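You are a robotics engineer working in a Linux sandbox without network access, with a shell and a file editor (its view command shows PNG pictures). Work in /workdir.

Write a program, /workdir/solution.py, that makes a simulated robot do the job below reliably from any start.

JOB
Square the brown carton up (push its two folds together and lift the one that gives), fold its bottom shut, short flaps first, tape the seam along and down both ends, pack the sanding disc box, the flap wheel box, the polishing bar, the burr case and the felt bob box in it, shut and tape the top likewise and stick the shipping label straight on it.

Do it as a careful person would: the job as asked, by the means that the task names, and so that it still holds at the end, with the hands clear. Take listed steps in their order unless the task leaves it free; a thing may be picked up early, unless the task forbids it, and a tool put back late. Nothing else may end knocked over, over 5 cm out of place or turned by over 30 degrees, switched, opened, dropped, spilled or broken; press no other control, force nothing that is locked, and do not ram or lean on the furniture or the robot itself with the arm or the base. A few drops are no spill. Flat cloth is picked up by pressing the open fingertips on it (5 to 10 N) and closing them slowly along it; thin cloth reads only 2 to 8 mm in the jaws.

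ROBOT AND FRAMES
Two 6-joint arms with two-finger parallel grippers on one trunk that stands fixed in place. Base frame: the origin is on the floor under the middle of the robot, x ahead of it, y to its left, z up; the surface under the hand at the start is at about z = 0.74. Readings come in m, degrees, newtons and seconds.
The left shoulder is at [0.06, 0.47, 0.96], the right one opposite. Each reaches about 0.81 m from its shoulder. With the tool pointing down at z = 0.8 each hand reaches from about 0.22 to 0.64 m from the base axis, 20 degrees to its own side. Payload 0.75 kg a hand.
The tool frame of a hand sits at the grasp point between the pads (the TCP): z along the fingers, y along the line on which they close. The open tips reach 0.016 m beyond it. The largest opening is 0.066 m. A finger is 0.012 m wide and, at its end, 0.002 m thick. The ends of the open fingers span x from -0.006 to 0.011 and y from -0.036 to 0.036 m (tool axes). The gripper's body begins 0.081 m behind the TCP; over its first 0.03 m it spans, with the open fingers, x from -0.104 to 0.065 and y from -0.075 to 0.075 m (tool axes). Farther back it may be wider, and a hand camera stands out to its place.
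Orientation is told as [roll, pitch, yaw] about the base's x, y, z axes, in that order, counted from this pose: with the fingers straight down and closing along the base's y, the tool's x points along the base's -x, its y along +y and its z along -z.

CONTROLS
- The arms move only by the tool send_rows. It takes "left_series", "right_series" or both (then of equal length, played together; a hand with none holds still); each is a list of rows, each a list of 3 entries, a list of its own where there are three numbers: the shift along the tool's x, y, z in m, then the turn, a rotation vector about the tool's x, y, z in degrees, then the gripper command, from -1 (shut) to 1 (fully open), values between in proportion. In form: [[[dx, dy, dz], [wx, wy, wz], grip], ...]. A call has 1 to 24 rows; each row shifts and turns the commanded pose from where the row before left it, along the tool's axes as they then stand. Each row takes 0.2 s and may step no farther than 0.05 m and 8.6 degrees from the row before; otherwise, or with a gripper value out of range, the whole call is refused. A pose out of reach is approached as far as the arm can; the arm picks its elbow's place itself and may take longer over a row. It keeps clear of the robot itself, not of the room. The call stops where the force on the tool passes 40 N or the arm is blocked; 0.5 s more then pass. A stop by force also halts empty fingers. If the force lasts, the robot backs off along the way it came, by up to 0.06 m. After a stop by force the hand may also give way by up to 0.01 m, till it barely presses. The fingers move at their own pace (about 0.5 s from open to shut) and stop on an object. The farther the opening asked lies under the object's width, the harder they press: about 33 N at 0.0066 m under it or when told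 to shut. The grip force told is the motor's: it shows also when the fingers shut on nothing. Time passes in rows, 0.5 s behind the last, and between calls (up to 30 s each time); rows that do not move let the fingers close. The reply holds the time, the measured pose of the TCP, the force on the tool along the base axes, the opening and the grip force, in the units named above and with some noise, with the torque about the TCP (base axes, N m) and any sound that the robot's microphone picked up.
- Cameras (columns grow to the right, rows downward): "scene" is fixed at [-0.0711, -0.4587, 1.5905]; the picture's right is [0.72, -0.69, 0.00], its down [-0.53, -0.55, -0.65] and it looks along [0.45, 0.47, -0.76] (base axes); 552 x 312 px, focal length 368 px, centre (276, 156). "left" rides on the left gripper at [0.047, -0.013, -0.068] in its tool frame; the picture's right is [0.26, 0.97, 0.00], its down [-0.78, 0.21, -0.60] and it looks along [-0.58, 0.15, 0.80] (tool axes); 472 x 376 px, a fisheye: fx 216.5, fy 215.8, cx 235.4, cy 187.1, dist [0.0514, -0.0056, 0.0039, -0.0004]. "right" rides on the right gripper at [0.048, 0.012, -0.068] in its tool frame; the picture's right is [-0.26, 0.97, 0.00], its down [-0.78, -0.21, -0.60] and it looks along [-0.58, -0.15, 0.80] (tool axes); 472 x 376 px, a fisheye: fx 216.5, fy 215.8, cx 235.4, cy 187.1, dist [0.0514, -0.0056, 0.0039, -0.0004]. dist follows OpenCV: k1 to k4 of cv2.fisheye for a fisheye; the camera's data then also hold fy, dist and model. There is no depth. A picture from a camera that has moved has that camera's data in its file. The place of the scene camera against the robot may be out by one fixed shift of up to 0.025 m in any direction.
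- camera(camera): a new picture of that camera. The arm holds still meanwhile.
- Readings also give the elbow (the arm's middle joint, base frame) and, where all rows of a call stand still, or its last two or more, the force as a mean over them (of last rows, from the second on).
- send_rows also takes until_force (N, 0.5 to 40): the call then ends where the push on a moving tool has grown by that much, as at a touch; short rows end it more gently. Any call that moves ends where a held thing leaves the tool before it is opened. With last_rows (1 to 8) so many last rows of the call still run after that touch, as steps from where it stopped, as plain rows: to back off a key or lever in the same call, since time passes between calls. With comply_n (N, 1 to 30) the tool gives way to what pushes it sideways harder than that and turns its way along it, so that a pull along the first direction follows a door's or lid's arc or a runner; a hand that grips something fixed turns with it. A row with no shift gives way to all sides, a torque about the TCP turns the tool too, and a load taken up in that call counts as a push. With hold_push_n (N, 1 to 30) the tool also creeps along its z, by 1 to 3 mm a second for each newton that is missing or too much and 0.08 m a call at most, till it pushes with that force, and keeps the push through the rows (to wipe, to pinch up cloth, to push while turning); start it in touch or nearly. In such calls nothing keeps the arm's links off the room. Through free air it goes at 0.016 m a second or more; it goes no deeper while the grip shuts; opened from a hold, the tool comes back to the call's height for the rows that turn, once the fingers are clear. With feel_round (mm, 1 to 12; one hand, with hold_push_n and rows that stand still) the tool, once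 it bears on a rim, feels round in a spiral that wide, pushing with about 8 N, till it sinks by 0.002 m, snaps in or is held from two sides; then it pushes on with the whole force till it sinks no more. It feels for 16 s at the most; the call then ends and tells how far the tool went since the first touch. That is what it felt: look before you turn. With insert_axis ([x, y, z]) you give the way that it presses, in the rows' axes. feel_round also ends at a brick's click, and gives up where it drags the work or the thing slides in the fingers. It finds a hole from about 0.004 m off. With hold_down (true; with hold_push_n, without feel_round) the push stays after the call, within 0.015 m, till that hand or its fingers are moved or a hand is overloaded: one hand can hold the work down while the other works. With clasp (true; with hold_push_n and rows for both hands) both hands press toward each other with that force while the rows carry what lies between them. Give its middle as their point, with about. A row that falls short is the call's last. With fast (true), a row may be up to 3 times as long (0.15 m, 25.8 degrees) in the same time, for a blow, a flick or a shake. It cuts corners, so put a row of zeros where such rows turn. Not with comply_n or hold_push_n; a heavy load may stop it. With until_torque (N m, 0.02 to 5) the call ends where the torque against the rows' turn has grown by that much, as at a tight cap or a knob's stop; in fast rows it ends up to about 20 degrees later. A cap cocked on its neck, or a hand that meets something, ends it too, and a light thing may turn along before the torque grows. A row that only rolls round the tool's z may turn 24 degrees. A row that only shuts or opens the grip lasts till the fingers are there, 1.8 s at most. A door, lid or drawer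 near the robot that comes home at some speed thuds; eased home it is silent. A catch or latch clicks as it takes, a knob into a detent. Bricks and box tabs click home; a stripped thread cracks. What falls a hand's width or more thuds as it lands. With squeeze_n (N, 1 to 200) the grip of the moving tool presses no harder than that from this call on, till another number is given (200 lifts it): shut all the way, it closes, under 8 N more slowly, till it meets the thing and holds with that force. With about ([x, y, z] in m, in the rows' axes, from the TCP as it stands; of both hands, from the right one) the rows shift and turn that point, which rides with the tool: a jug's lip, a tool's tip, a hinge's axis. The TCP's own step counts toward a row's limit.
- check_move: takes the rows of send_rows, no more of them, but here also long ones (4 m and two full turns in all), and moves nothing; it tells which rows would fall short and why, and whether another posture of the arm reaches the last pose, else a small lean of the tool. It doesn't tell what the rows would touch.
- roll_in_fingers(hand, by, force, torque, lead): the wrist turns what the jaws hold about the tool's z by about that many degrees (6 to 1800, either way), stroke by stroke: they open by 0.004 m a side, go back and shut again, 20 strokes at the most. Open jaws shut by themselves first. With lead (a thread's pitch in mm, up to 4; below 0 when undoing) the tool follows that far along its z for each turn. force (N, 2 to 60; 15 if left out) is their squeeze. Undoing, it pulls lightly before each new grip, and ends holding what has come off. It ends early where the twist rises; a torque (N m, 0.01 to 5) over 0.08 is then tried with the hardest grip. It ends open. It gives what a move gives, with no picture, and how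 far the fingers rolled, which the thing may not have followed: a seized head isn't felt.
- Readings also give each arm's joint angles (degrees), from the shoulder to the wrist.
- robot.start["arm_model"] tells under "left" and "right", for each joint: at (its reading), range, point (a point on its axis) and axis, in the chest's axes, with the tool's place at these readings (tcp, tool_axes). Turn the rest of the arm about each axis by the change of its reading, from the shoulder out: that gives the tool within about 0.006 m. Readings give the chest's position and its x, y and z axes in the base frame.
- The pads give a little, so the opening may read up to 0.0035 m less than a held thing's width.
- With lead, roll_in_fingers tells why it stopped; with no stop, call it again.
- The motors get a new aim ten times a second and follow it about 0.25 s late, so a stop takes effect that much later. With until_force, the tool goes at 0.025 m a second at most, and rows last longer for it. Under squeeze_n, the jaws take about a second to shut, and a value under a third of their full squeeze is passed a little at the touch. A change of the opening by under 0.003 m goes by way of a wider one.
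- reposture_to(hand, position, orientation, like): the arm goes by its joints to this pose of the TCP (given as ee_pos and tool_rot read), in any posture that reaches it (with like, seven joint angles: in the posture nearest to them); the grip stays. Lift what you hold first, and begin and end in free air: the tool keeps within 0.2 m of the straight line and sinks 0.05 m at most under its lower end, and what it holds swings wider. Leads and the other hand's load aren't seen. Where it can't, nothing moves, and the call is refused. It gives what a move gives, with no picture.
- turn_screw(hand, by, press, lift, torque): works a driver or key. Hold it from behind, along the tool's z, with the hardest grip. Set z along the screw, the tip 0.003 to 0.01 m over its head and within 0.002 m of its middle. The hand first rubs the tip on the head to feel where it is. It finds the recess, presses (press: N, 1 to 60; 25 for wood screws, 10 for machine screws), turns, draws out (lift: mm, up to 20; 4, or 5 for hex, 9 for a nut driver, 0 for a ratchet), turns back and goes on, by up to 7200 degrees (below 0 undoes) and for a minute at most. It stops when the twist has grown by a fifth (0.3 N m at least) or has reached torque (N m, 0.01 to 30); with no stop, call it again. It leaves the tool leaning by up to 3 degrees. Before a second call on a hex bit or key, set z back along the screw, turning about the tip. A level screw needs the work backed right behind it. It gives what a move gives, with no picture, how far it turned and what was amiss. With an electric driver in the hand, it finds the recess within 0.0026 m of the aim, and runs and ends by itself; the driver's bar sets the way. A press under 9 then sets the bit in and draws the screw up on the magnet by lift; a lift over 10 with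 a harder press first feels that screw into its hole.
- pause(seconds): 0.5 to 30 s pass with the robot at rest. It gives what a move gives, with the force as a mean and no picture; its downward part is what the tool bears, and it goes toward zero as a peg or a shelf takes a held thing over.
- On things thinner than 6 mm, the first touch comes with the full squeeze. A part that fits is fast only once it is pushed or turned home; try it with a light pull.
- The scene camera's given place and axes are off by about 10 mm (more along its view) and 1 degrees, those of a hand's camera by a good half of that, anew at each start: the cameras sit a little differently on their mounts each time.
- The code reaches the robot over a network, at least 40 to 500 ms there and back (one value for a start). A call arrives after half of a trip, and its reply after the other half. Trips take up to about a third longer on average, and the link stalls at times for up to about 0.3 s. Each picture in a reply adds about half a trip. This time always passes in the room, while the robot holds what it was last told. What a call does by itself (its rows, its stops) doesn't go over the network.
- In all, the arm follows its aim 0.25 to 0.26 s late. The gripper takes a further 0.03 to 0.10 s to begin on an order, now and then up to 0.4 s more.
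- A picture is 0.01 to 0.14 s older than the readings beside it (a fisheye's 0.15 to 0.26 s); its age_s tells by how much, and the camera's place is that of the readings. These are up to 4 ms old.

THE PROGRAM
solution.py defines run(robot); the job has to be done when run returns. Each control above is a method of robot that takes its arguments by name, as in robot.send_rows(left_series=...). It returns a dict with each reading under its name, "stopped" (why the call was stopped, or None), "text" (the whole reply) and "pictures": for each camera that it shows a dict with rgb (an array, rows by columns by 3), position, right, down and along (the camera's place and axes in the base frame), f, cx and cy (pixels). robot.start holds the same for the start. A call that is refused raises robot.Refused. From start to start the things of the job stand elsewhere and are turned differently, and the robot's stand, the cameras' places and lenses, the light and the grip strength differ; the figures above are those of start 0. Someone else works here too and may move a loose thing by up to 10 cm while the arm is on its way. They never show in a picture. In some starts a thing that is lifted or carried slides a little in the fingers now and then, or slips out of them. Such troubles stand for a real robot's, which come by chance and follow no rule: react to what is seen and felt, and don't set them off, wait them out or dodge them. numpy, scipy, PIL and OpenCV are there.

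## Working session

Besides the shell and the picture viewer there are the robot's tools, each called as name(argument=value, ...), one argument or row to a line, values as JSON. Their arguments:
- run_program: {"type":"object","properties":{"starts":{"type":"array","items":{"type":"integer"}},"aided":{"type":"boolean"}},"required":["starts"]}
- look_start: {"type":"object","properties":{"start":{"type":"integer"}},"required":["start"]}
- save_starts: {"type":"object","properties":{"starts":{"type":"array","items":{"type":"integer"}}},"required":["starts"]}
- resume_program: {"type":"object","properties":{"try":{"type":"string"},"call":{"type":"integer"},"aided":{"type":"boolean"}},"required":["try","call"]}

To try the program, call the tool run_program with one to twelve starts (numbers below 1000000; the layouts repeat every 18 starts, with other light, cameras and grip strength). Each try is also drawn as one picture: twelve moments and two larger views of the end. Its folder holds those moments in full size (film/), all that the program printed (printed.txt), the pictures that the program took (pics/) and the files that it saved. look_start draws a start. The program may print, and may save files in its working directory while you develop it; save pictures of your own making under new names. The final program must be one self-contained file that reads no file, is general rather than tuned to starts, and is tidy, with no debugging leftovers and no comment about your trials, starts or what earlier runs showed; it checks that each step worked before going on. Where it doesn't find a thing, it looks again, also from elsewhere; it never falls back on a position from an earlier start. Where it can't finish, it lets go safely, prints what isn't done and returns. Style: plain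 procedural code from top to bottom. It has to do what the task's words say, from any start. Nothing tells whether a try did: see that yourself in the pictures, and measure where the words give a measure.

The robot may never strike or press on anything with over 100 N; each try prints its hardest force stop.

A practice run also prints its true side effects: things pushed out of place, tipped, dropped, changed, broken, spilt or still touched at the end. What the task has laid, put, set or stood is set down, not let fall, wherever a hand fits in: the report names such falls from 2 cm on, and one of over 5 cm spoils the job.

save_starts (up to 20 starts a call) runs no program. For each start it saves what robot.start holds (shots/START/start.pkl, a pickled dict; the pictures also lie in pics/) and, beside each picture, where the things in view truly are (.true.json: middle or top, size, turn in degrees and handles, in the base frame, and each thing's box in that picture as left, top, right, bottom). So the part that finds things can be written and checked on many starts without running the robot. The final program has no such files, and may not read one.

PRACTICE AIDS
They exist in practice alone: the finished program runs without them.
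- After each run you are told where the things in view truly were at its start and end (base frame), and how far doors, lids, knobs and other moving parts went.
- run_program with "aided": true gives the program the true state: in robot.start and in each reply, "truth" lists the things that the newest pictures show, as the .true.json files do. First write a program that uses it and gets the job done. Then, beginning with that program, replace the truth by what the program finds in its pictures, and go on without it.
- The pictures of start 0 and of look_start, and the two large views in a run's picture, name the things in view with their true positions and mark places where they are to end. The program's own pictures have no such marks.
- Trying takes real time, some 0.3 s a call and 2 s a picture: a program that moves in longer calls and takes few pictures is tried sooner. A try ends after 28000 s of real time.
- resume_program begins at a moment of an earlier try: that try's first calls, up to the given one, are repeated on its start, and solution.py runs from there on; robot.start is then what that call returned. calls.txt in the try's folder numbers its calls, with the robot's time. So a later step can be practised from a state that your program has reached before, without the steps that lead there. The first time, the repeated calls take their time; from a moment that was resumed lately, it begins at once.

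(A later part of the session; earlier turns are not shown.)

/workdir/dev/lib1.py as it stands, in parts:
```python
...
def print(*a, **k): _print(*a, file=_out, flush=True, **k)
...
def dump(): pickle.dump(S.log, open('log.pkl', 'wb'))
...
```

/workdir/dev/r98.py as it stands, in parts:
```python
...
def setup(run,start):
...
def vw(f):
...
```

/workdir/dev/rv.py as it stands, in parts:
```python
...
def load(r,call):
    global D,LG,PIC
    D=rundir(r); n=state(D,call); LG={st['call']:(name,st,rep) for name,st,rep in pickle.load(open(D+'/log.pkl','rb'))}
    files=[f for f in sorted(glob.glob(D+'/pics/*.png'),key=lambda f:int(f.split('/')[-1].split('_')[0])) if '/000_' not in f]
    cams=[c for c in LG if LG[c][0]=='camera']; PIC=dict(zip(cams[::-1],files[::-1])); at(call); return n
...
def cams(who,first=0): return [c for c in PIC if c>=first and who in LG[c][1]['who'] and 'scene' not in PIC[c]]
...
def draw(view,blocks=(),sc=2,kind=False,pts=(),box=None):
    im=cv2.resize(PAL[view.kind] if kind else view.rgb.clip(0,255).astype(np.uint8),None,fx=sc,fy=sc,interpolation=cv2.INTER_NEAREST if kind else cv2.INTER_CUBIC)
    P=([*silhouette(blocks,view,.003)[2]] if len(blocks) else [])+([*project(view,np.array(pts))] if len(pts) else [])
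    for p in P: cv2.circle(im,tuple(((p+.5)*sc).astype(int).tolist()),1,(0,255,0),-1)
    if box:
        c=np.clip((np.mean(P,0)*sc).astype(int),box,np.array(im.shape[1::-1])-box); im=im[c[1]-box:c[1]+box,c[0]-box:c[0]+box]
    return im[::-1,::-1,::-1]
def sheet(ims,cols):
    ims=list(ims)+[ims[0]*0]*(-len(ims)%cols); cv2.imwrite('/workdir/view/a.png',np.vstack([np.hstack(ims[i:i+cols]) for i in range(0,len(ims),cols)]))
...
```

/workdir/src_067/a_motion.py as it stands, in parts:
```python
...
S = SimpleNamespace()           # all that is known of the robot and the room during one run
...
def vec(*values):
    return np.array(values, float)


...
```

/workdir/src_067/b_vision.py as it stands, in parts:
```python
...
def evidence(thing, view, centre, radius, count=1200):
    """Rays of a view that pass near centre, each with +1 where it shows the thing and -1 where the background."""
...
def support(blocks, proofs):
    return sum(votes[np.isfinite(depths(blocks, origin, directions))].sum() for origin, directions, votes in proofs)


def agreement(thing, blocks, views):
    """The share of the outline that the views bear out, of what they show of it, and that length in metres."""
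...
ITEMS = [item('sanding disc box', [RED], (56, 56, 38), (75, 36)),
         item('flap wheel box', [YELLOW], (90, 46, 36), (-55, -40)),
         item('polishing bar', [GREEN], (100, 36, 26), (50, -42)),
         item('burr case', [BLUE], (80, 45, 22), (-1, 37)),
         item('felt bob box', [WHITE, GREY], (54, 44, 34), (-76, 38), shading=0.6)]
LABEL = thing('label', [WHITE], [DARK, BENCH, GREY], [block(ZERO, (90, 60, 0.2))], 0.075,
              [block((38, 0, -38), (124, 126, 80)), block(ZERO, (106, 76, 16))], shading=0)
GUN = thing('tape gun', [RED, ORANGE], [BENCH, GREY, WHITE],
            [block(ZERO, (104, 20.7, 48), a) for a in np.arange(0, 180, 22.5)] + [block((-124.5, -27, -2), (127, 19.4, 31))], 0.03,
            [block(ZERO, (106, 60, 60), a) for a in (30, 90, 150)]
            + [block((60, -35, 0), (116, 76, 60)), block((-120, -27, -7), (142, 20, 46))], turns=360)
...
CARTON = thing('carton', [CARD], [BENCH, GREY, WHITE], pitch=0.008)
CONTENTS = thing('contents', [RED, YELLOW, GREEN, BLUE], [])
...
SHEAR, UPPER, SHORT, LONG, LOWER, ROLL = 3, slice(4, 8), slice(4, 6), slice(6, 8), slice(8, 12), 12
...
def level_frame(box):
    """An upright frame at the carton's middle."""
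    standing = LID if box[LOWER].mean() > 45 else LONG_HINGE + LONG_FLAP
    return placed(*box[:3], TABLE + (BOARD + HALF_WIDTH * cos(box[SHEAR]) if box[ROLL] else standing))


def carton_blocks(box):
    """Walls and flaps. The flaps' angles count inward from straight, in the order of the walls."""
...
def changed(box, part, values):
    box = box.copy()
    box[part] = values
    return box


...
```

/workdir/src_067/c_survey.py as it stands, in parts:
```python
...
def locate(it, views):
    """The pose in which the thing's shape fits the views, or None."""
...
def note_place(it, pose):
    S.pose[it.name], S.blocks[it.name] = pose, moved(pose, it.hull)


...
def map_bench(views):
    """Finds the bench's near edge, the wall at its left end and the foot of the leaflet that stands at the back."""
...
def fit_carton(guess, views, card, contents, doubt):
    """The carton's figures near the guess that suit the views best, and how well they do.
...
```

View /workdir/view/b.png

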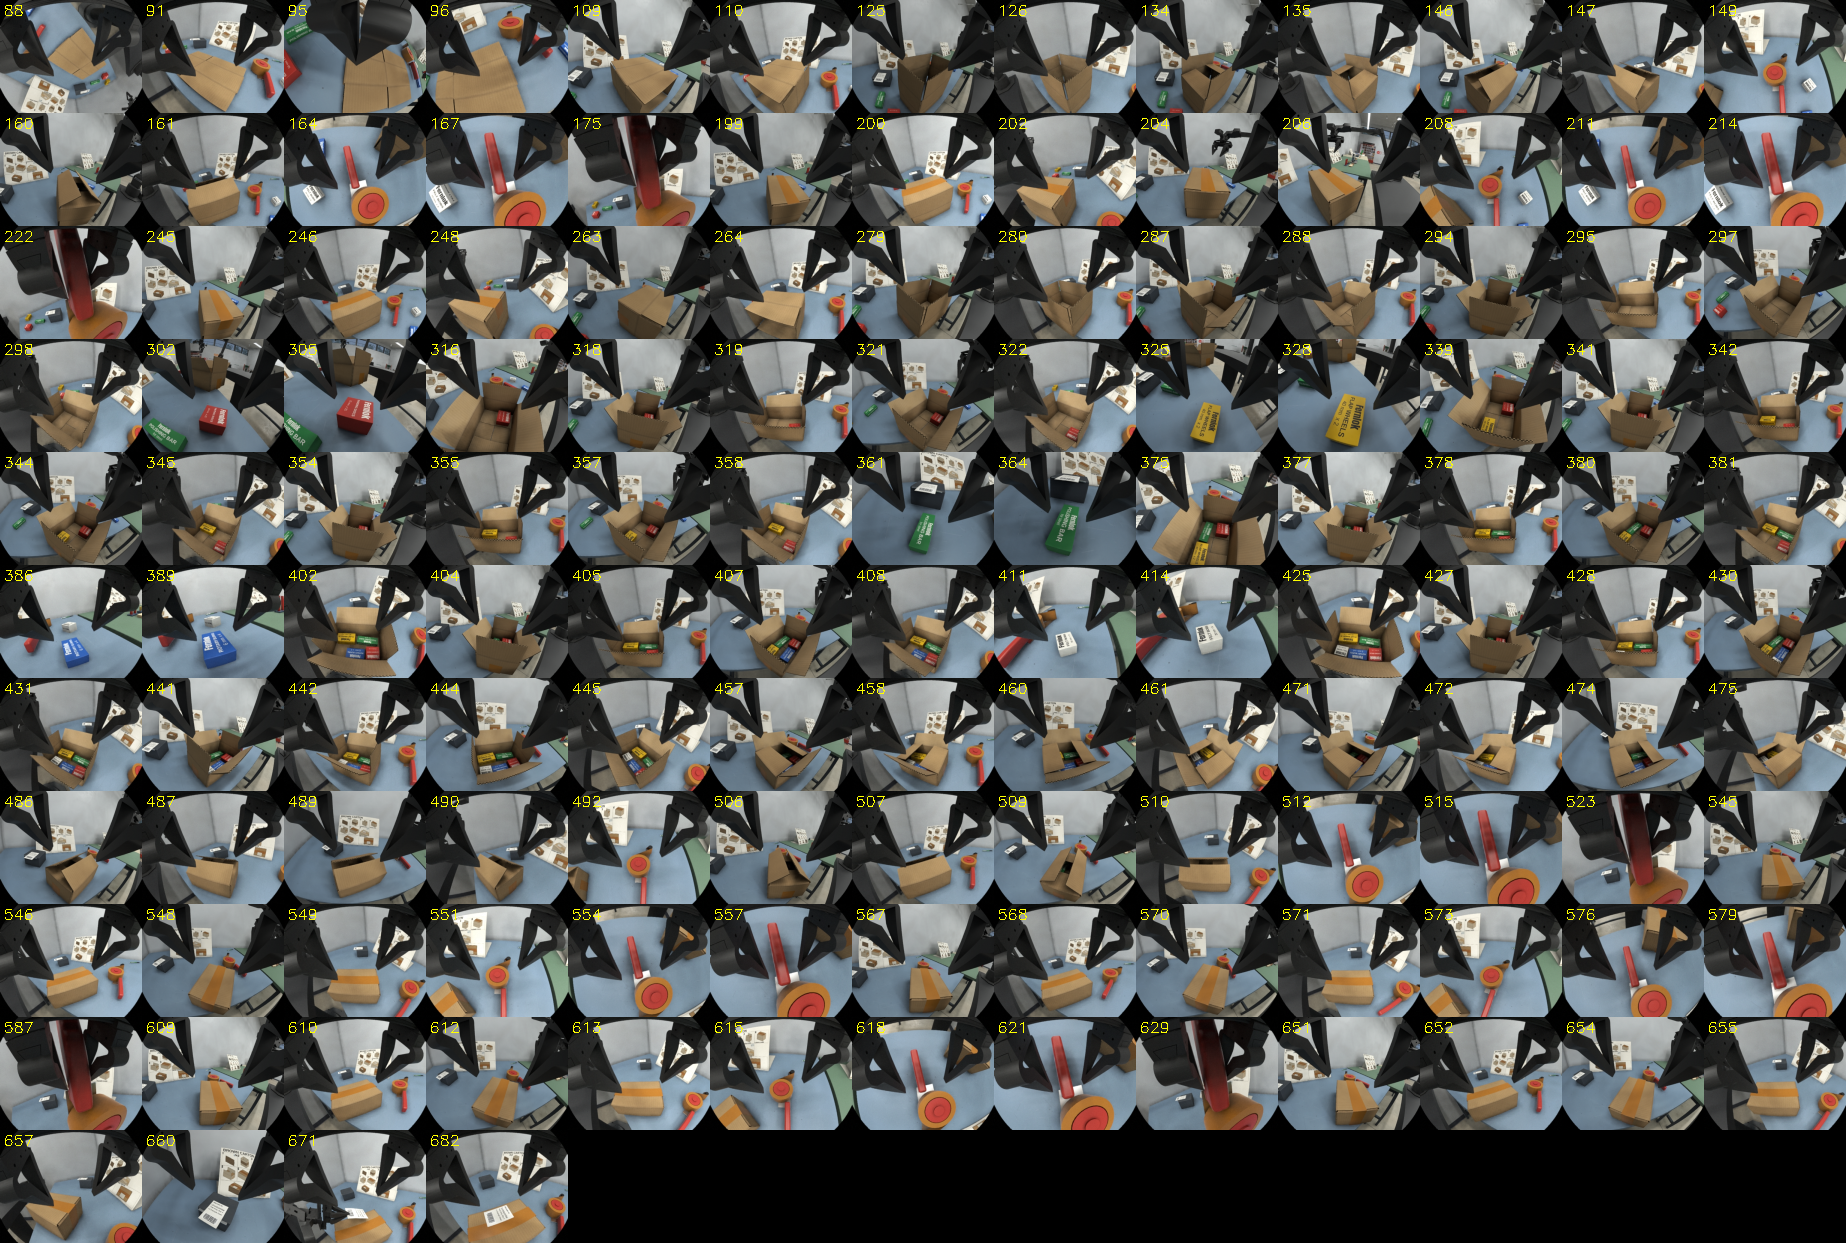

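View /workdir/view/a.png

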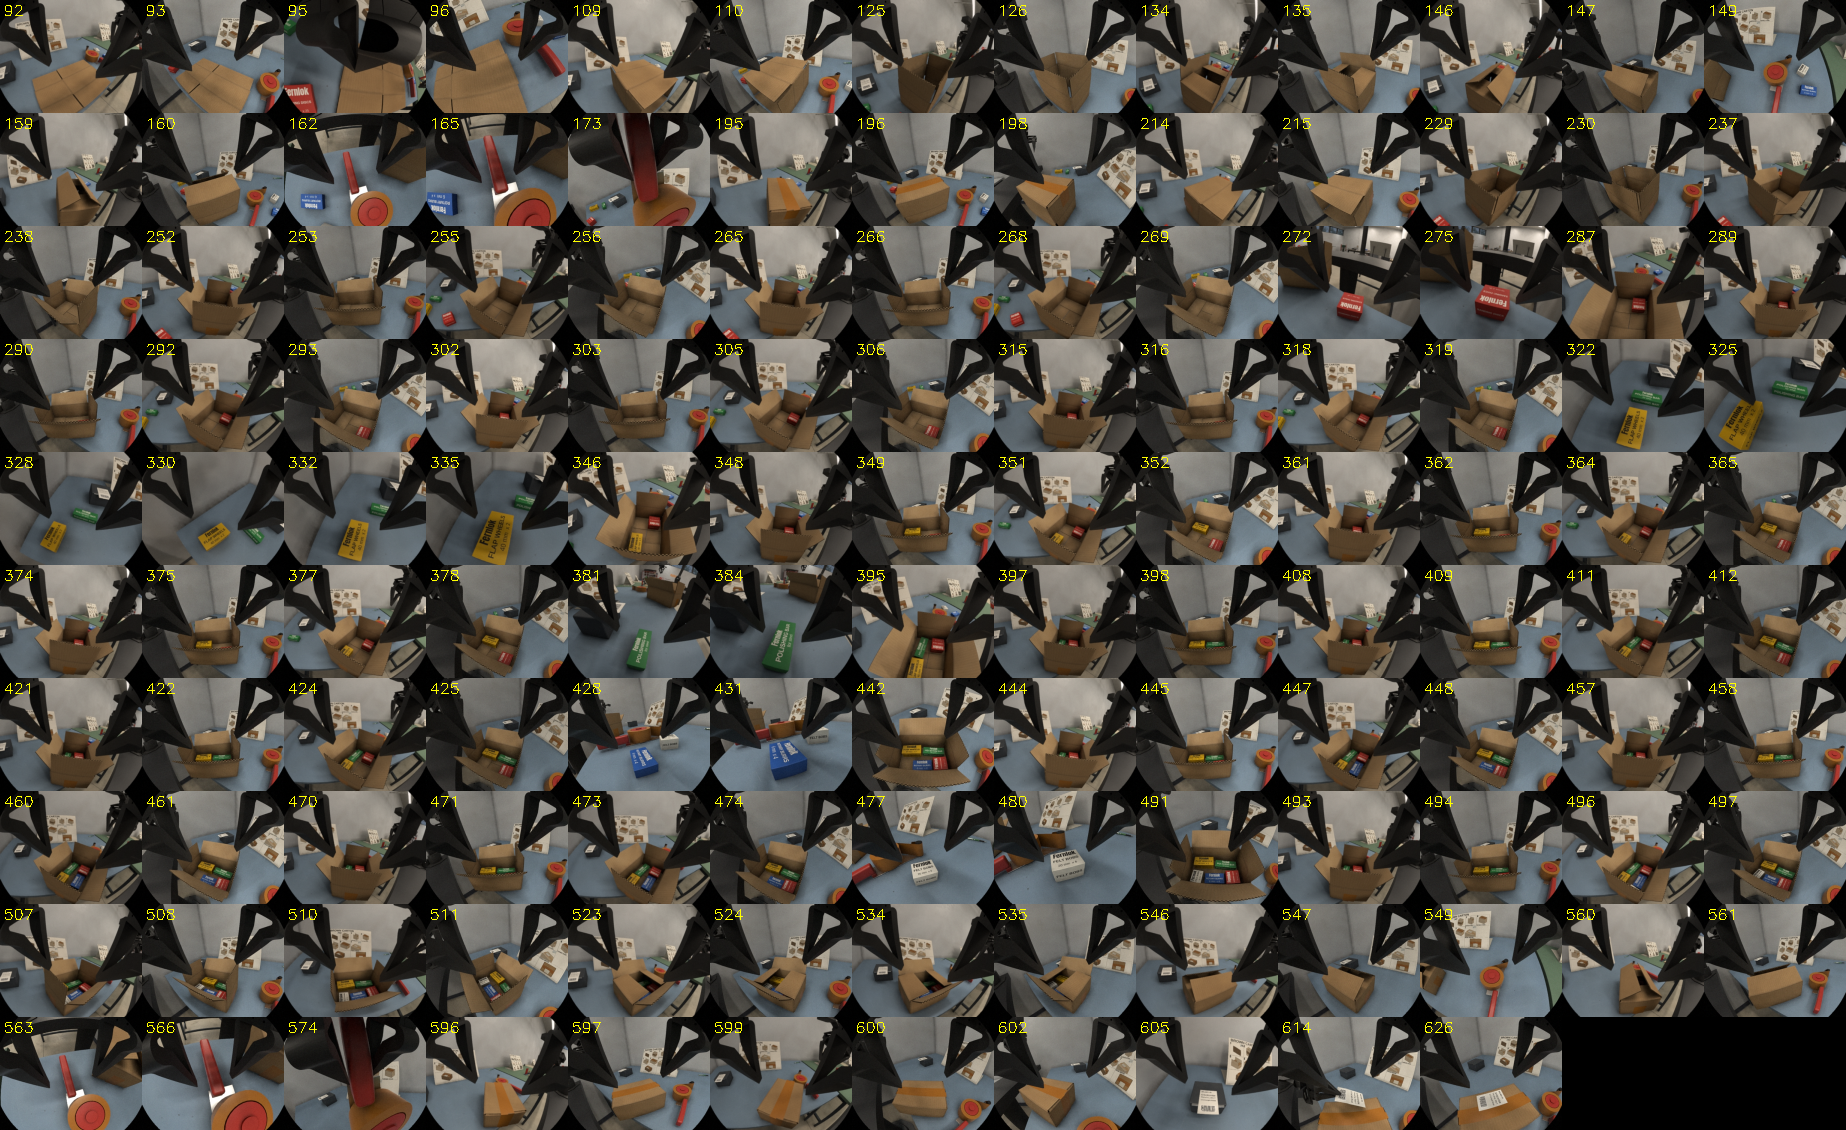

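```bash
cd /workdir && cat src/e_tape.py; python - <<'EOF'
import sys,glob,cv2,numpy as np
d='/workdir/runs/067_start116'
L=[l.split() for l in open(d+'/calls.txt') if l[0].isdigit()]; cams=[int(l[0]) for l in L if l[3]=='camera']
fs=sorted(glob.glob(d+'/pics/*.png'),key=lambda f:int(f.split('/')[-1].split('_')[0])); P=dict(zip(cams[::-1],fs[::-1]))
ims=[]
for c in (199,202,204,206,245,248,545,546,548,549,567,609,612,651,654,657,523,587):
    im=np.ascontiguousarray(cv2.resize(cv2.imread(P[c])[::-1,::-1][156:,130:370],None,fx=1.3,fy=1.3,interpolation=cv2.INTER_CUBIC)); cv2.putText(im,str(c),(3,15),0,.5,(0,255,255),1); ims.append(im)
cv2.imwrite('/workdir/view/a.png',np.vstack([np.hstack(ims[i:i+6]) for i in range(0,len(ims),6)]))
EOF
```

```text
# ---------------------------------------------------------------- taping

ROLLER = vec(0.105, -0.061, 0)                  # in the gun's frame, whose origin is the middle of the roll
GRIP_SPOT = vec(-0.087, -0.0275, -0.006)
LEANS = (0, 13, 26, 38)                         # of the hand that takes it
TWISTS = (0, -8, 8, -16, 16)                    # of the jaws against the handle, where the wrist cannot turn square to it
DROOP = 47.5                                    # the gun sags in the fingers until its handle meets the hand


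def gun_hold(along=0.0, droop=DROOP):
    """The tool's pose in the gun's frame."""
    spot = GRIP_SPOT + [along, 0, 0] - vec(0.0045, 0.0015, 0.005) * droop / DROOP
    return shifted(spot) @ pointing(0, 90 - droop, 180)


def gun_load(hold):
    rim = [vec(0.053 * cos(a), 0.053 * sin(a), z) for a in range(0, 360, 45) for z in (-0.029, 0.026)]
    points = np.vstack([rim, ROLLER + grid([0.01], [-0.012, 0.012], [-0.03, 0.026]), grid([-0.19], [-0.027], [-0.017, 0.014])])
    return load_of(apply(inverse(hold), points), 4.5, apply(inverse(hold), vec(-0.015, -0.01, 0)), apply(inverse(hold), ROLLER))


def taping(hold, force=8):
    """The roller runs up the +x end, along the seam and down the other end, while the left hand keeps the flaps down.

    On top the gun stays upright, as it would twist in the fingers if it pressed aslant. Pushed along its length, it
    gives way sideways, so it is cocked and set a little to the other side.
    """
    def gun(x, z, lead, along=0.0, down=0.0):
        cocked, y = (np.interp(lead, [-8, 0, 10, 50], values) for values in ([3, 2, 2, 4], [0.006, 0.012, 0.012, 0.018]))
        pose = shifted(x, y, z) @ turned(EX, 90) @ turned(UP, lead - 90) @ turned(EY, cocked)
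        return act(pose @ shifted(-ROLLER) @ hold, 0, vec(along, 0, -down))

    def astride(x, z, down=0):
        return touch(vec(x, 0, LID + z), pointing(-25, 65), OPEN, -down * UP, x=0.0085)

    def aside(x, y, z, down=0):
        return touch(vec(x, y, LID + z), pointing(-90, 35), 0.04, -down * UP, x=0.0085)

    end, top = HALF_LENGTH + BOARD + 0.012, LID + 0.012
    over = [beat(left=astride(-0.07, 0.08), right=gun(end + 0.03, 0.035, -2)),
            beat(0.01, left=astride(-0.07, 0.06), right=gun(end + 0.015, 0.012, -6)),
            beat(0.006, left=astride(-0.07, 0, 8)), beat(0.005, left=astride(-0.07, 0, 12), right=gun(end, 0.01, -6, -2)),
            beat(rows=4, right=gun(end, 0.012, -8, -7.5)), beat(0.005, right=gun(end, 0.046, -8, -7.5)),
            beat(0.005, right=gun(0.088, top + 0.01, -2)), beat(rows=5, right=gun(0.088, top - 0.002, 5, down=7)),
            beat(0.005, right=gun(0.04, top - 0.002, 9, down=7)),
            beat(0.005, left=astride(-0.07, 0.02)), beat(left=astride(-0.11, 0.03)), beat(left=aside(-0.08, 0.07, 0.04)),
            beat(0.02, left=aside(-0.03, 0.058, 0.02)), beat(0.005, left=aside(-0.03, 0.058, -0.002, 12)),
            beat(0.005, right=gun(-0.102, top - 0.002, 10, down=7)), beat(rows=5, right=gun(-0.114, top + 0.002, 20)),
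            beat(0.012, right=gun(-end - 0.006, top - 0.004, 50))]
    down_end = [beat(0.008, right=gun(-end - 0.005, 0.035, 62)), beat(rows=6, right=gun(-end, 0.035, 62, force)),
                beat(0.004, right=gun(-end, 0.002, 62, force)), beat(rows=5, right=gun(-end - 0.005, 0.002, 60))]
    leaving = [beat(0.01, right=gun(-end - 0.025, 0.02, 40)), beat(0.02, right=gun(-end - 0.05, 0.11, 10)),
               beat(0.006, left=aside(-0.03, 0.058, 0.015)), beat(left=aside(-0.03, 0.11, 0.06))]
    return over, down_end, leaving


def gun_lifting(place, lean, twist):
    """Comes down on the handle. The gun first rises on its roller, and so turns in the fingers until it has sagged all the way."""
    def over(step, angle, z, opening=0.0):
        pose = place @ shifted(0.192 * (1 - cos(angle)), 0, 0.192 * sin(angle) + z) @ gun_hold(0, lean)
        return beat(step, right=act(pose, opening))

    place = place @ shifted(GRIP_SPOT) @ turned(UP, twist) @ shifted(-GRIP_SPOT)
    return [over(0.02, 0, 0.11, OPEN), over(0.015, 0, 0.045, 0.05), over(0.01, 0, 0, 0.05),
            *(over(0.009, angle, 0) for angle in np.linspace(0, DROOP - lean, 5)),
            *(over(0.012, DROOP - lean, z) for z in (0.015, 0.055))]


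def gun_hanging(place, turn):
    """Comes down on the very end of the handle, and raises the gun on its roller until it hangs from the fingers."""
    def over(step, x, z, opening=0.0):
        return beat(step, right=act(place @ shifted(x, 0, z) @ gun_hold(-0.068, 240 * x) @ turned(UP, turn), opening))

    return [over(0.02, 0, 0.11, OPEN), over(0.015, 0, 0.045, 0.05), over(0.01, 0, 0, 0.05),
            *(over(0.01, 0.27 * (1 - cos(angle)), 0.27 * sin(angle)) for angle in range(6, 80, 12)),
            over(0.01, 0.19, 0.295), over(0.01, 0.02, 0.31)]


def gun_plan(place):
    cost, script = easiest(partial(gun_lifting, place), [LEANS, TWISTS], [0.005, 0.06], blocks_but(GUN.name))
    if cost > 2.5 * UNFIT:
        raise Trouble('there is no room for the hand at the tape gun')
    return SimpleNamespace(reaching=script[:3], lifting=script[3:])


def right_gun():
    """Picks up a gun that has fallen the wrong way up, and lays it in its place."""
    raising, laying = gun_hanging(S.pose[GUN.name] @ shifted(0, -0.055, 0) @ turned(EX, 180), 0), gun_hanging(S.gun_home, 180)
    carry_out(raising[:3], raising[3:])
    grip('right', GUN, 0.02, 14)
    take_up('right', GUN, load_of(weight=3))
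    perform(raising[3:])
    carry_out(laying[:2:-1])
    let_go('right', 0.05)
    note_place(GUN, S.gun_home)
    perform(laying[:1])


def gun_job():
    """The carton has to leave room for the hand that fetches the gun, and for the gun as it rises on its roller."""
    place, blocks = S.pose[GUN.name], blocks_but('carton', GUN.name)
    ways = [trace(easiest(partial(gun_lifting, place), [[lean], TWISTS], [0, 0.06], blocks)[1][1:-2]) for lean in LEANS]
    hull, pivot = moved(inverse(level_frame(S.box)), [carton_hull(S.box)]), ROLLER - 0.03 * UP
    swept = np.vstack([apply(place @ shifted(pivot) @ turned(EY, angle), gun_load(np.eye(4)).points - pivot)
                       for angle in np.linspace(0, DROOP, 8)])
    return lambda station: [strain(traces, blocks + moved(station, hull)) + crowding(swept, moved(station, hull), 0)
                            for traces in ways]


def put_gun_back():
    """Sets the roller down first and lets the gun turn in a light grip until it lies, which takes it a little forward."""
    if not S.gun_out:
        return
    if not S.load['right'].weight:
        take_gun()
    plan = gun_plan(S.gun_home @ shifted(-0.006, 0, 0))
    carry_out(plan.lifting[:-3:-1])
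    set_jaws('right', 0, squeeze_n=12)
    perform(plan.lifting[-3::-1])
    let_go('right', 0.05)
    note_place(GUN, S.gun_home)
    S.gun_out = False
    perform(plan.reaching[1::-1])


def take_gun(*jobs):
    if GUN.name not in S.blocks:
        see_carton()
    if find(GUN, 'right')[2, 2] < 0:
        right_gun()
        find(GUN, 'right')
    shift_carton(gun_job(), *jobs)
    plan = reach_for(GUN, 'right', lambda: gun_plan(S.pose[GUN.name]))
    grip('right', GUN, 0.02, 16)
    if S.gun_home is None:
        S.gun_home = S.pose[GUN.name]
    S.gun_out = True
    take_up('right', GUN, load_of(weight=2))
    perform(plan.lifting[:4])
    S.load['right'] = gun_load(gun_hold())
    perform(plan.lifting[4:])
    set_jaws('right', 0, squeeze_n=200)


def see_gun_hold():
    """How the gun sits in the hand: it may have slid along its handle, and tilted about the handle's end."""
    def slip(x):
        return shifted(x[0] - 0.19, x[1], 0) @ turned(EY, x[2]) @ shifted(0.19, 0, 0)

    def lack(x):
        return 3 * np.square(x / spread).sum() - sum(support(moved(gun @ slip(x), it.shape), [proof]) for it, proof in proofs)

    view, gun, spread = take_view('right'), measured('right') @ inverse(gun_hold()), vec(0.004, 0.002, 1.5)
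    proofs = [(it, evidence(it, view, apply(gun, vec(0, 0.025, 0.026)), 0.045, 3000)) for it in (GUN, HANDLE_AND_HUB)]
    along, _, tilt = best_figures(lack, ZERO, -spread * [7, 3, 5], spread * [9, 3, 10], 20)[0] - [0.004, 0, 0.9]
    if abs(along) > 0.018 or not -4 < tilt < 7:
        raise Trouble('the tape gun does not sit in the hand as it should')
    return inverse(slip([0.7 * along, 0, tilt])) @ gun_hold()


def stroke(*figures):
    return [set_at(level_frame(S.box), part) for part in taping(*figures)]


def ready_gun():
    if S.load['right'].weight:
        put_gun_back()
    take_gun(job(sum(taping(gun_hold()), []), right=gun_load(gun_hold())))
    go_to_start(sum(stroke(gun_hold()), []))
    return see_gun_hold()


def tape_far_end(hold):
    """The gun gives in the fingers, so the push is raised until the wrist feels it."""
    for force in (8, 9.5, 11):
        near, pressing, *rolling = stroke(hold, force)[1]
        perform([pressing] if S.push['right'].any() else [near, pressing])
        if (measured('right') @ inverse(hold))[:3, 2] @ S.last['right_ft_torque'] < -0.88:
            break
    perform(rolling)


def lay_tape():
    try:
        hold, S.rips = insist(ready_gun, tries=4), 0
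        over, down_end, leaving = stroke(hold)
        work(over, changed(S.box, UPPER, 90), down_end + leaving)
        if S.rips > 5:
            tape_far_end(hold)
        perform(leaving)
    except Trouble:
        back_off()
    rest('left')
    insist(put_gun_back)


def shows_tape(view, spot, normal):
    """Whether the carton is redder on both sides of the seam at this spot than farther out."""
    T = level_frame(S.box)
    across = vec(sin(S.box[SHEAR]), cos(S.box[SHEAR]), 0)
    pixels = project(view, apply(T, spot + vec(-0.009, 0.009, -0.056, -0.046, 0.046, 0.056)[:, None] * across))
    on_card = ~np.isin(sample(view.kind, pixels), [DARK, HIDDEN, *CARTON.ground])
    if not on_card[:2].all() or on_card.sum() < 4 or unit(apply(inverse(T), view.pose[:3, 3]) - spot) @ normal < 0.15:
        return False
    warm, green = tints(np.stack([sample(view.rgb[..., c], pixels[on_card], 1) for c in range(3)], -1))
    red = warm / 2 - green
    return red[:2].min() - np.median(red[2:]) > 0.06


def is_taped():
    """Whether both long flaps lie flat, with tape all along the seam and down both ends."""
    if S.box[LONG].min() < 78:
        return False
    spots = [(vec(x, 0, LID), UP) for x in np.linspace(-0.101, 0.101, 11)]
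    spots += [(vec(side * (HALF_LENGTH + BOARD), 0, z), side * EX) for side in (-1, 1) for z in (0.018, 0.029, 0.039)]
    views = S.views
    for turn in (60, 75, 35, None):
        spots = [spot for spot in spots if not any(shows_tape(view, *spot) for view in views)]
        if not spots or turn is None:
            return not spots
        spot = spots[-1][0]
        hand = HANDS[int(spot[0] > 0)]
        views = look(apply(level_frame(S.box), spot), [hand], 42, 0.22, turn - 60 * (hand == 'left'))


def tape_seam():
    work_until(is_taped, lay_tape, tries=5)
```

View /workdir/view/a.png

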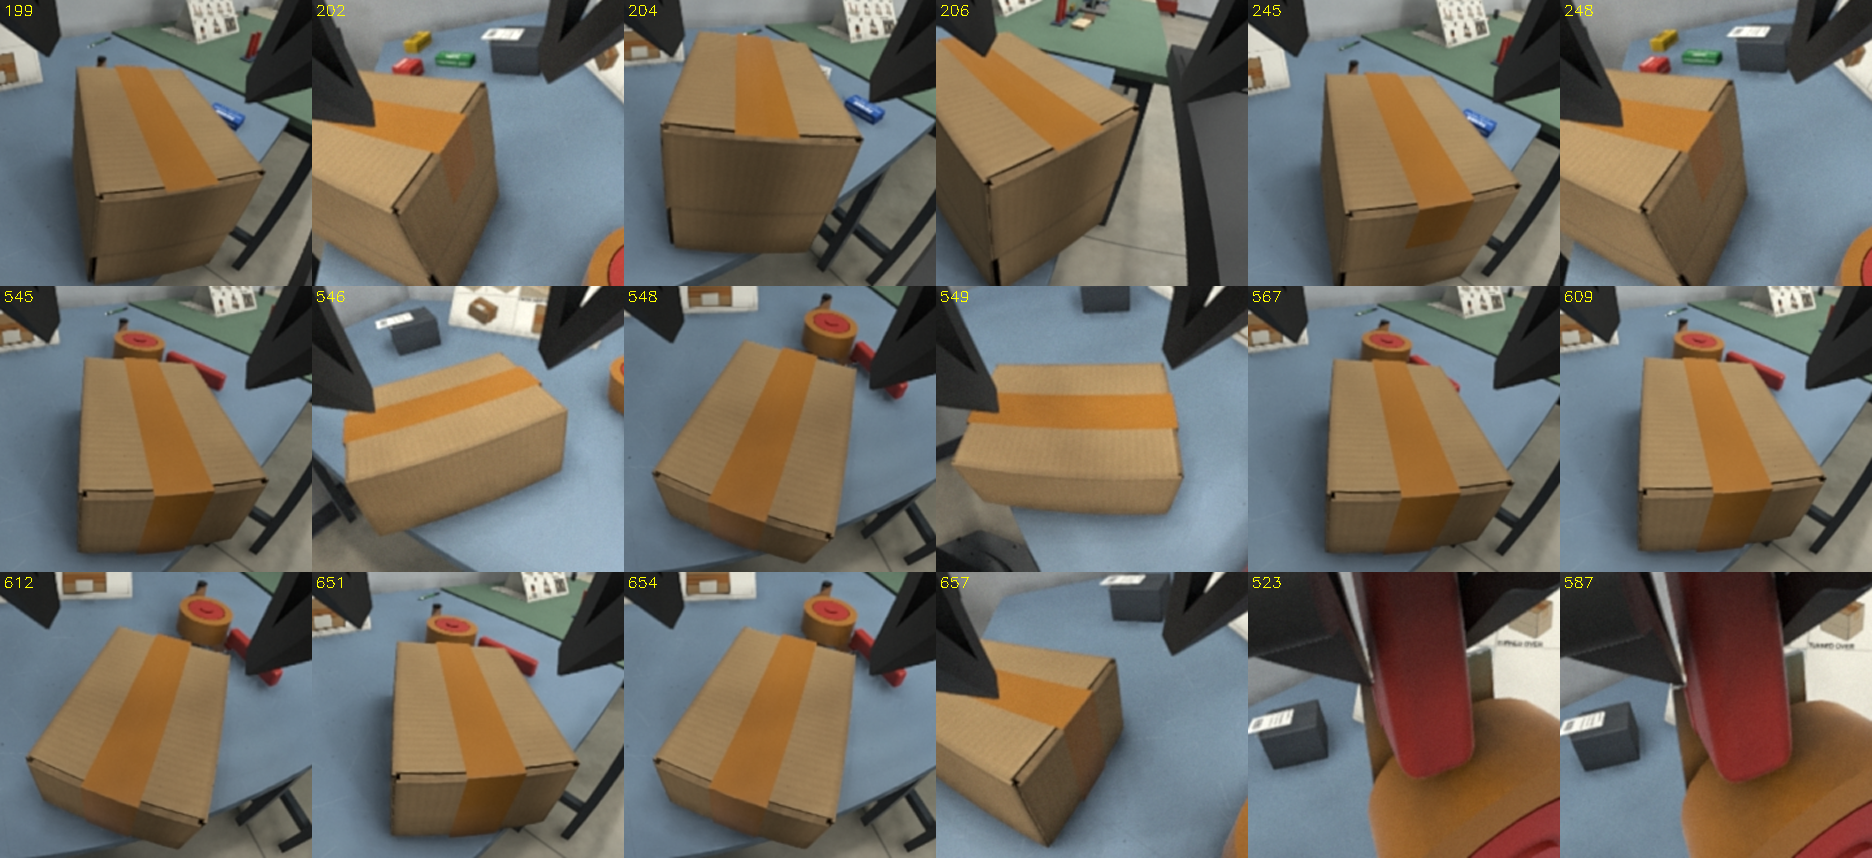

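```bash
cd /workdir && cat >> dev/r98.py <<'EOF'
def calls(run,start):
    d='/workdir/runs/%03d_start%d'%(run,start)
    cams=[int(l.split()[0]) for l in open(d+'/calls.txt') if l[0].isdigit() and l.split()[3]=='camera']
    return dict(zip(cams[::-1],FILES[::-1]))
def cached(run,start):
    global FILES
    f='/tmp/st_%d_%d.pkl'%(run,start)
    if not os.path.exists(f):
        v=setup(run,start); map_bench(v)
        for it in [GUN,LABEL]+ITEMS:
            p=locate(it,v)
            if p is not None: note_place(it,p)
        del S.blocks['unseen']
        pickle.dump(({k:v for k,v in vars(S).items() if k!='robot'},FILES),open(f,'wb'))
    d,FILES=pickle.load(open(f,'rb')); vars(S).update(d); return calls(run,start)
EOF
cat > /tmp/t.py <<'EOF'
exec(open('/workdir/dev/r98.py').read()); exec(open('/workdir/dev/evflap.py').read())
C=cached(67,116); print(S.errors)
ims=[]
for a in (545,548,570,612,654):
    views=[vw(C[a]),vw(C[a+1])]
    guess=vec(0.4165,-0.0745,-35,0,90,90,90,90,90,90,90,90,0); centre=level_frame(guess)[:3,3]
    card=[evidence(CARTON,v,centre,.3,4000) for v in views]; con=[evidence(CONTENTS,v,centre,.3,4000) for v in views]
    for g in (guess,changed(guess,LONG,55)):
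        box,sc=fit_carton(g,views,card,con,1); print(a,box[:8],sc,agreement(CARTON,carton_blocks(box),views))
        if g is guess: B=box; ims+=[draw(w,carton_blocks(box),sc=2,kind=True) for w in views]
    for k in (6,7):
        print('  ',k,[(an,int(support(b,card)),int(support(b[1::3],con))) for an in range(30,91,6) for b in [carton_blocks(changed(changed(B,UPPER,90),k,an))]])
sheet(ims[:4],2)
EOF
python /tmp/t.py
```

```text
26 matches
(np.float64(4303.913223599549), array([0, 0, 0, 0, 0, 0, 0, 1, 1, 1, 1, 1, 1, 1, 1, 0, 1, 1, 0, 0, 1, 1, 1, 1, 1, 1]))
{'left': array([-0.956, -0.24 ,  0.066,  1.93 ,  0.547, -0.239, -0.001,  0.001, -0.003,  0.003,  0.003,  0.006, -0.787,  0.008, -0.021]), 'right': array([-0.897, -0.46 , -0.403,  2.056,  3.581, -2.467,  0.001, -0.001, -0.004, -0.003,  0.002, -0.01 ,  0.065,  0.298,  0.121])}
545 [  0.411  -0.069 -37.015  -1.42   90.     90.     92.953  85.652] 986.691892759209 (np.float64(0.8064516129032258), np.float64(1.0))
545 [  0.411  -0.069 -36.8    -1.312  90.     90.     92.966  87.003] 980.3079013382826 (np.float64(0.7922077922077922), np.float64(0.976))
   6 [(30, 877, 1), (36, 890, 2), (42, 908, 3), (48, 931, 4), (54, 953, 5), (60, 976, 4), (66, 982, 2), (72, 984, 0), (78, 983, 0), (84, 986, 0), (90, 986, 0)]
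   7 [(30, 887, 10), (36, 917, 7), (42, 943, 0), (48, 948, 1), (54, 955, 3), (60, 961, 3), (66, 966, 3), (72, 976, 2), (78, 982, 1), (84, 986, 0), (90, 986, 0)]
548 [  0.412  -0.069 -36.208  -0.156  90.1    90.     93.813  79.754] 980.852586590271 (np.float64(0.8894472361809045), np.float64(1.416))
548 [  0.412  -0.069 -36.107  -0.149  90.173  90.     93.789  65.783] 979.5158443617339 (np.float64(0.8928571428571429), np.float64(1.4000000000000001))
   6 [(30, 882, 0), (36, 914, 0), (42, 939, 0), (48, 964, 0), (54, 964, 0), (60, 965, 0), (66, 968, 0), (72, 973, 0), (78, 976, 0), (84, 979, 0), (90, 980, 0)]
   7 [(30, 967, 3), (36, 970, 2), (42, 971, 2), (48, 975, 0), (54, 977, 0), (60, 983, 0), (66, 987, 0), (72, 984, 0), (78, 983, 0), (84, 982, 0), (90, 980, 0)]
570 [  0.411  -0.069 -36.444  -0.293  90.168  90.     92.978  81.204] 988.1647213350271 (np.float64(0.9346733668341709), np.float64(1.488))
570 [  0.411  -0.069 -36.425  -0.28   90.168  90.     93.843  73.967] 986.2612144614662 (np.float64(0.9441624365482234), np.float64(1.488))
   6 [(30, 900, 0), (36, 925, 0), (42, 951, 0), (48, 974, 0), (54, 973, 0), (60, 975, 0), (66, 978, 0), (72, 986, 0), (78, 986, 0), (84, 989, 0), (90, 990, 0)]
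   7 [(30, 974, 4), (36, 974, 3), (42, 979, 3), (48, 980, 2), (54, 989, 2), (60, 991, 0), (66, 993, 0), (72, 995, 0), (78, 991, 0), (84, 991, 0), (90, 990, 0)]
612 [  0.413  -0.07  -36.072  -0.293  90.175  90.     93.783  71.476] 998.5838507599533 (np.float64(0.8905472636815921), np.float64(1.432))
612 [  0.413  -0.07  -36.018  -0.286  90.175  90.     93.764  66.199] 995.4362640090616 (np.float64(0.8994974874371859), np.float64(1.432))
   6 [(30, 886, 0), (36, 916, 0), (42, 948, 0), (48, 982, 0), (54, 981, 0), (60, 982, 0), (66, 985, 0), (72, 992, 0), (78, 991, 0), (84, 995, 0), (90, 996, 0)]
   7 [(30, 980, 2), (36, 982, 2), (42, 982, 2), (48, 996, 0), (54, 997, 0), (60, 998, 0), (66, 1001, 0), (72, 1001, 0), (78, 1000, 0), (84, 998, 0), (90, 996, 0)]
654 [  0.414  -0.072 -36.061  -0.321  90.175  90.     93.791  80.012] 988.8588543115169 (np.float64(0.9310344827586207), np.float64(1.512))
654 [  0.414  -0.072 -36.06   -0.299  90.174  90.     93.781  80.003] 981.3613607456933 (np.float64(0.9408866995073891), np.float64(1.528))
   6 [(30, 888, 0), (36, 917, 0), (42, 950, 0), (48, 973, 0), (54, 973, 0), (60, 973, 0), (66, 977, 0), (72, 984, 0), (78, 985, 0), (84, 988, 0), (90, 989, 0)]
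   7 [(30, 970, 3), (36, 973, 3), (42, 977, 2), (48, 983, 1), (54, 987, 0), (60, 989, 0), (66, 992, 0), (72, 992, 0), (78, 991, 0), (84, 988, 0), (90, 989, 0)]
```

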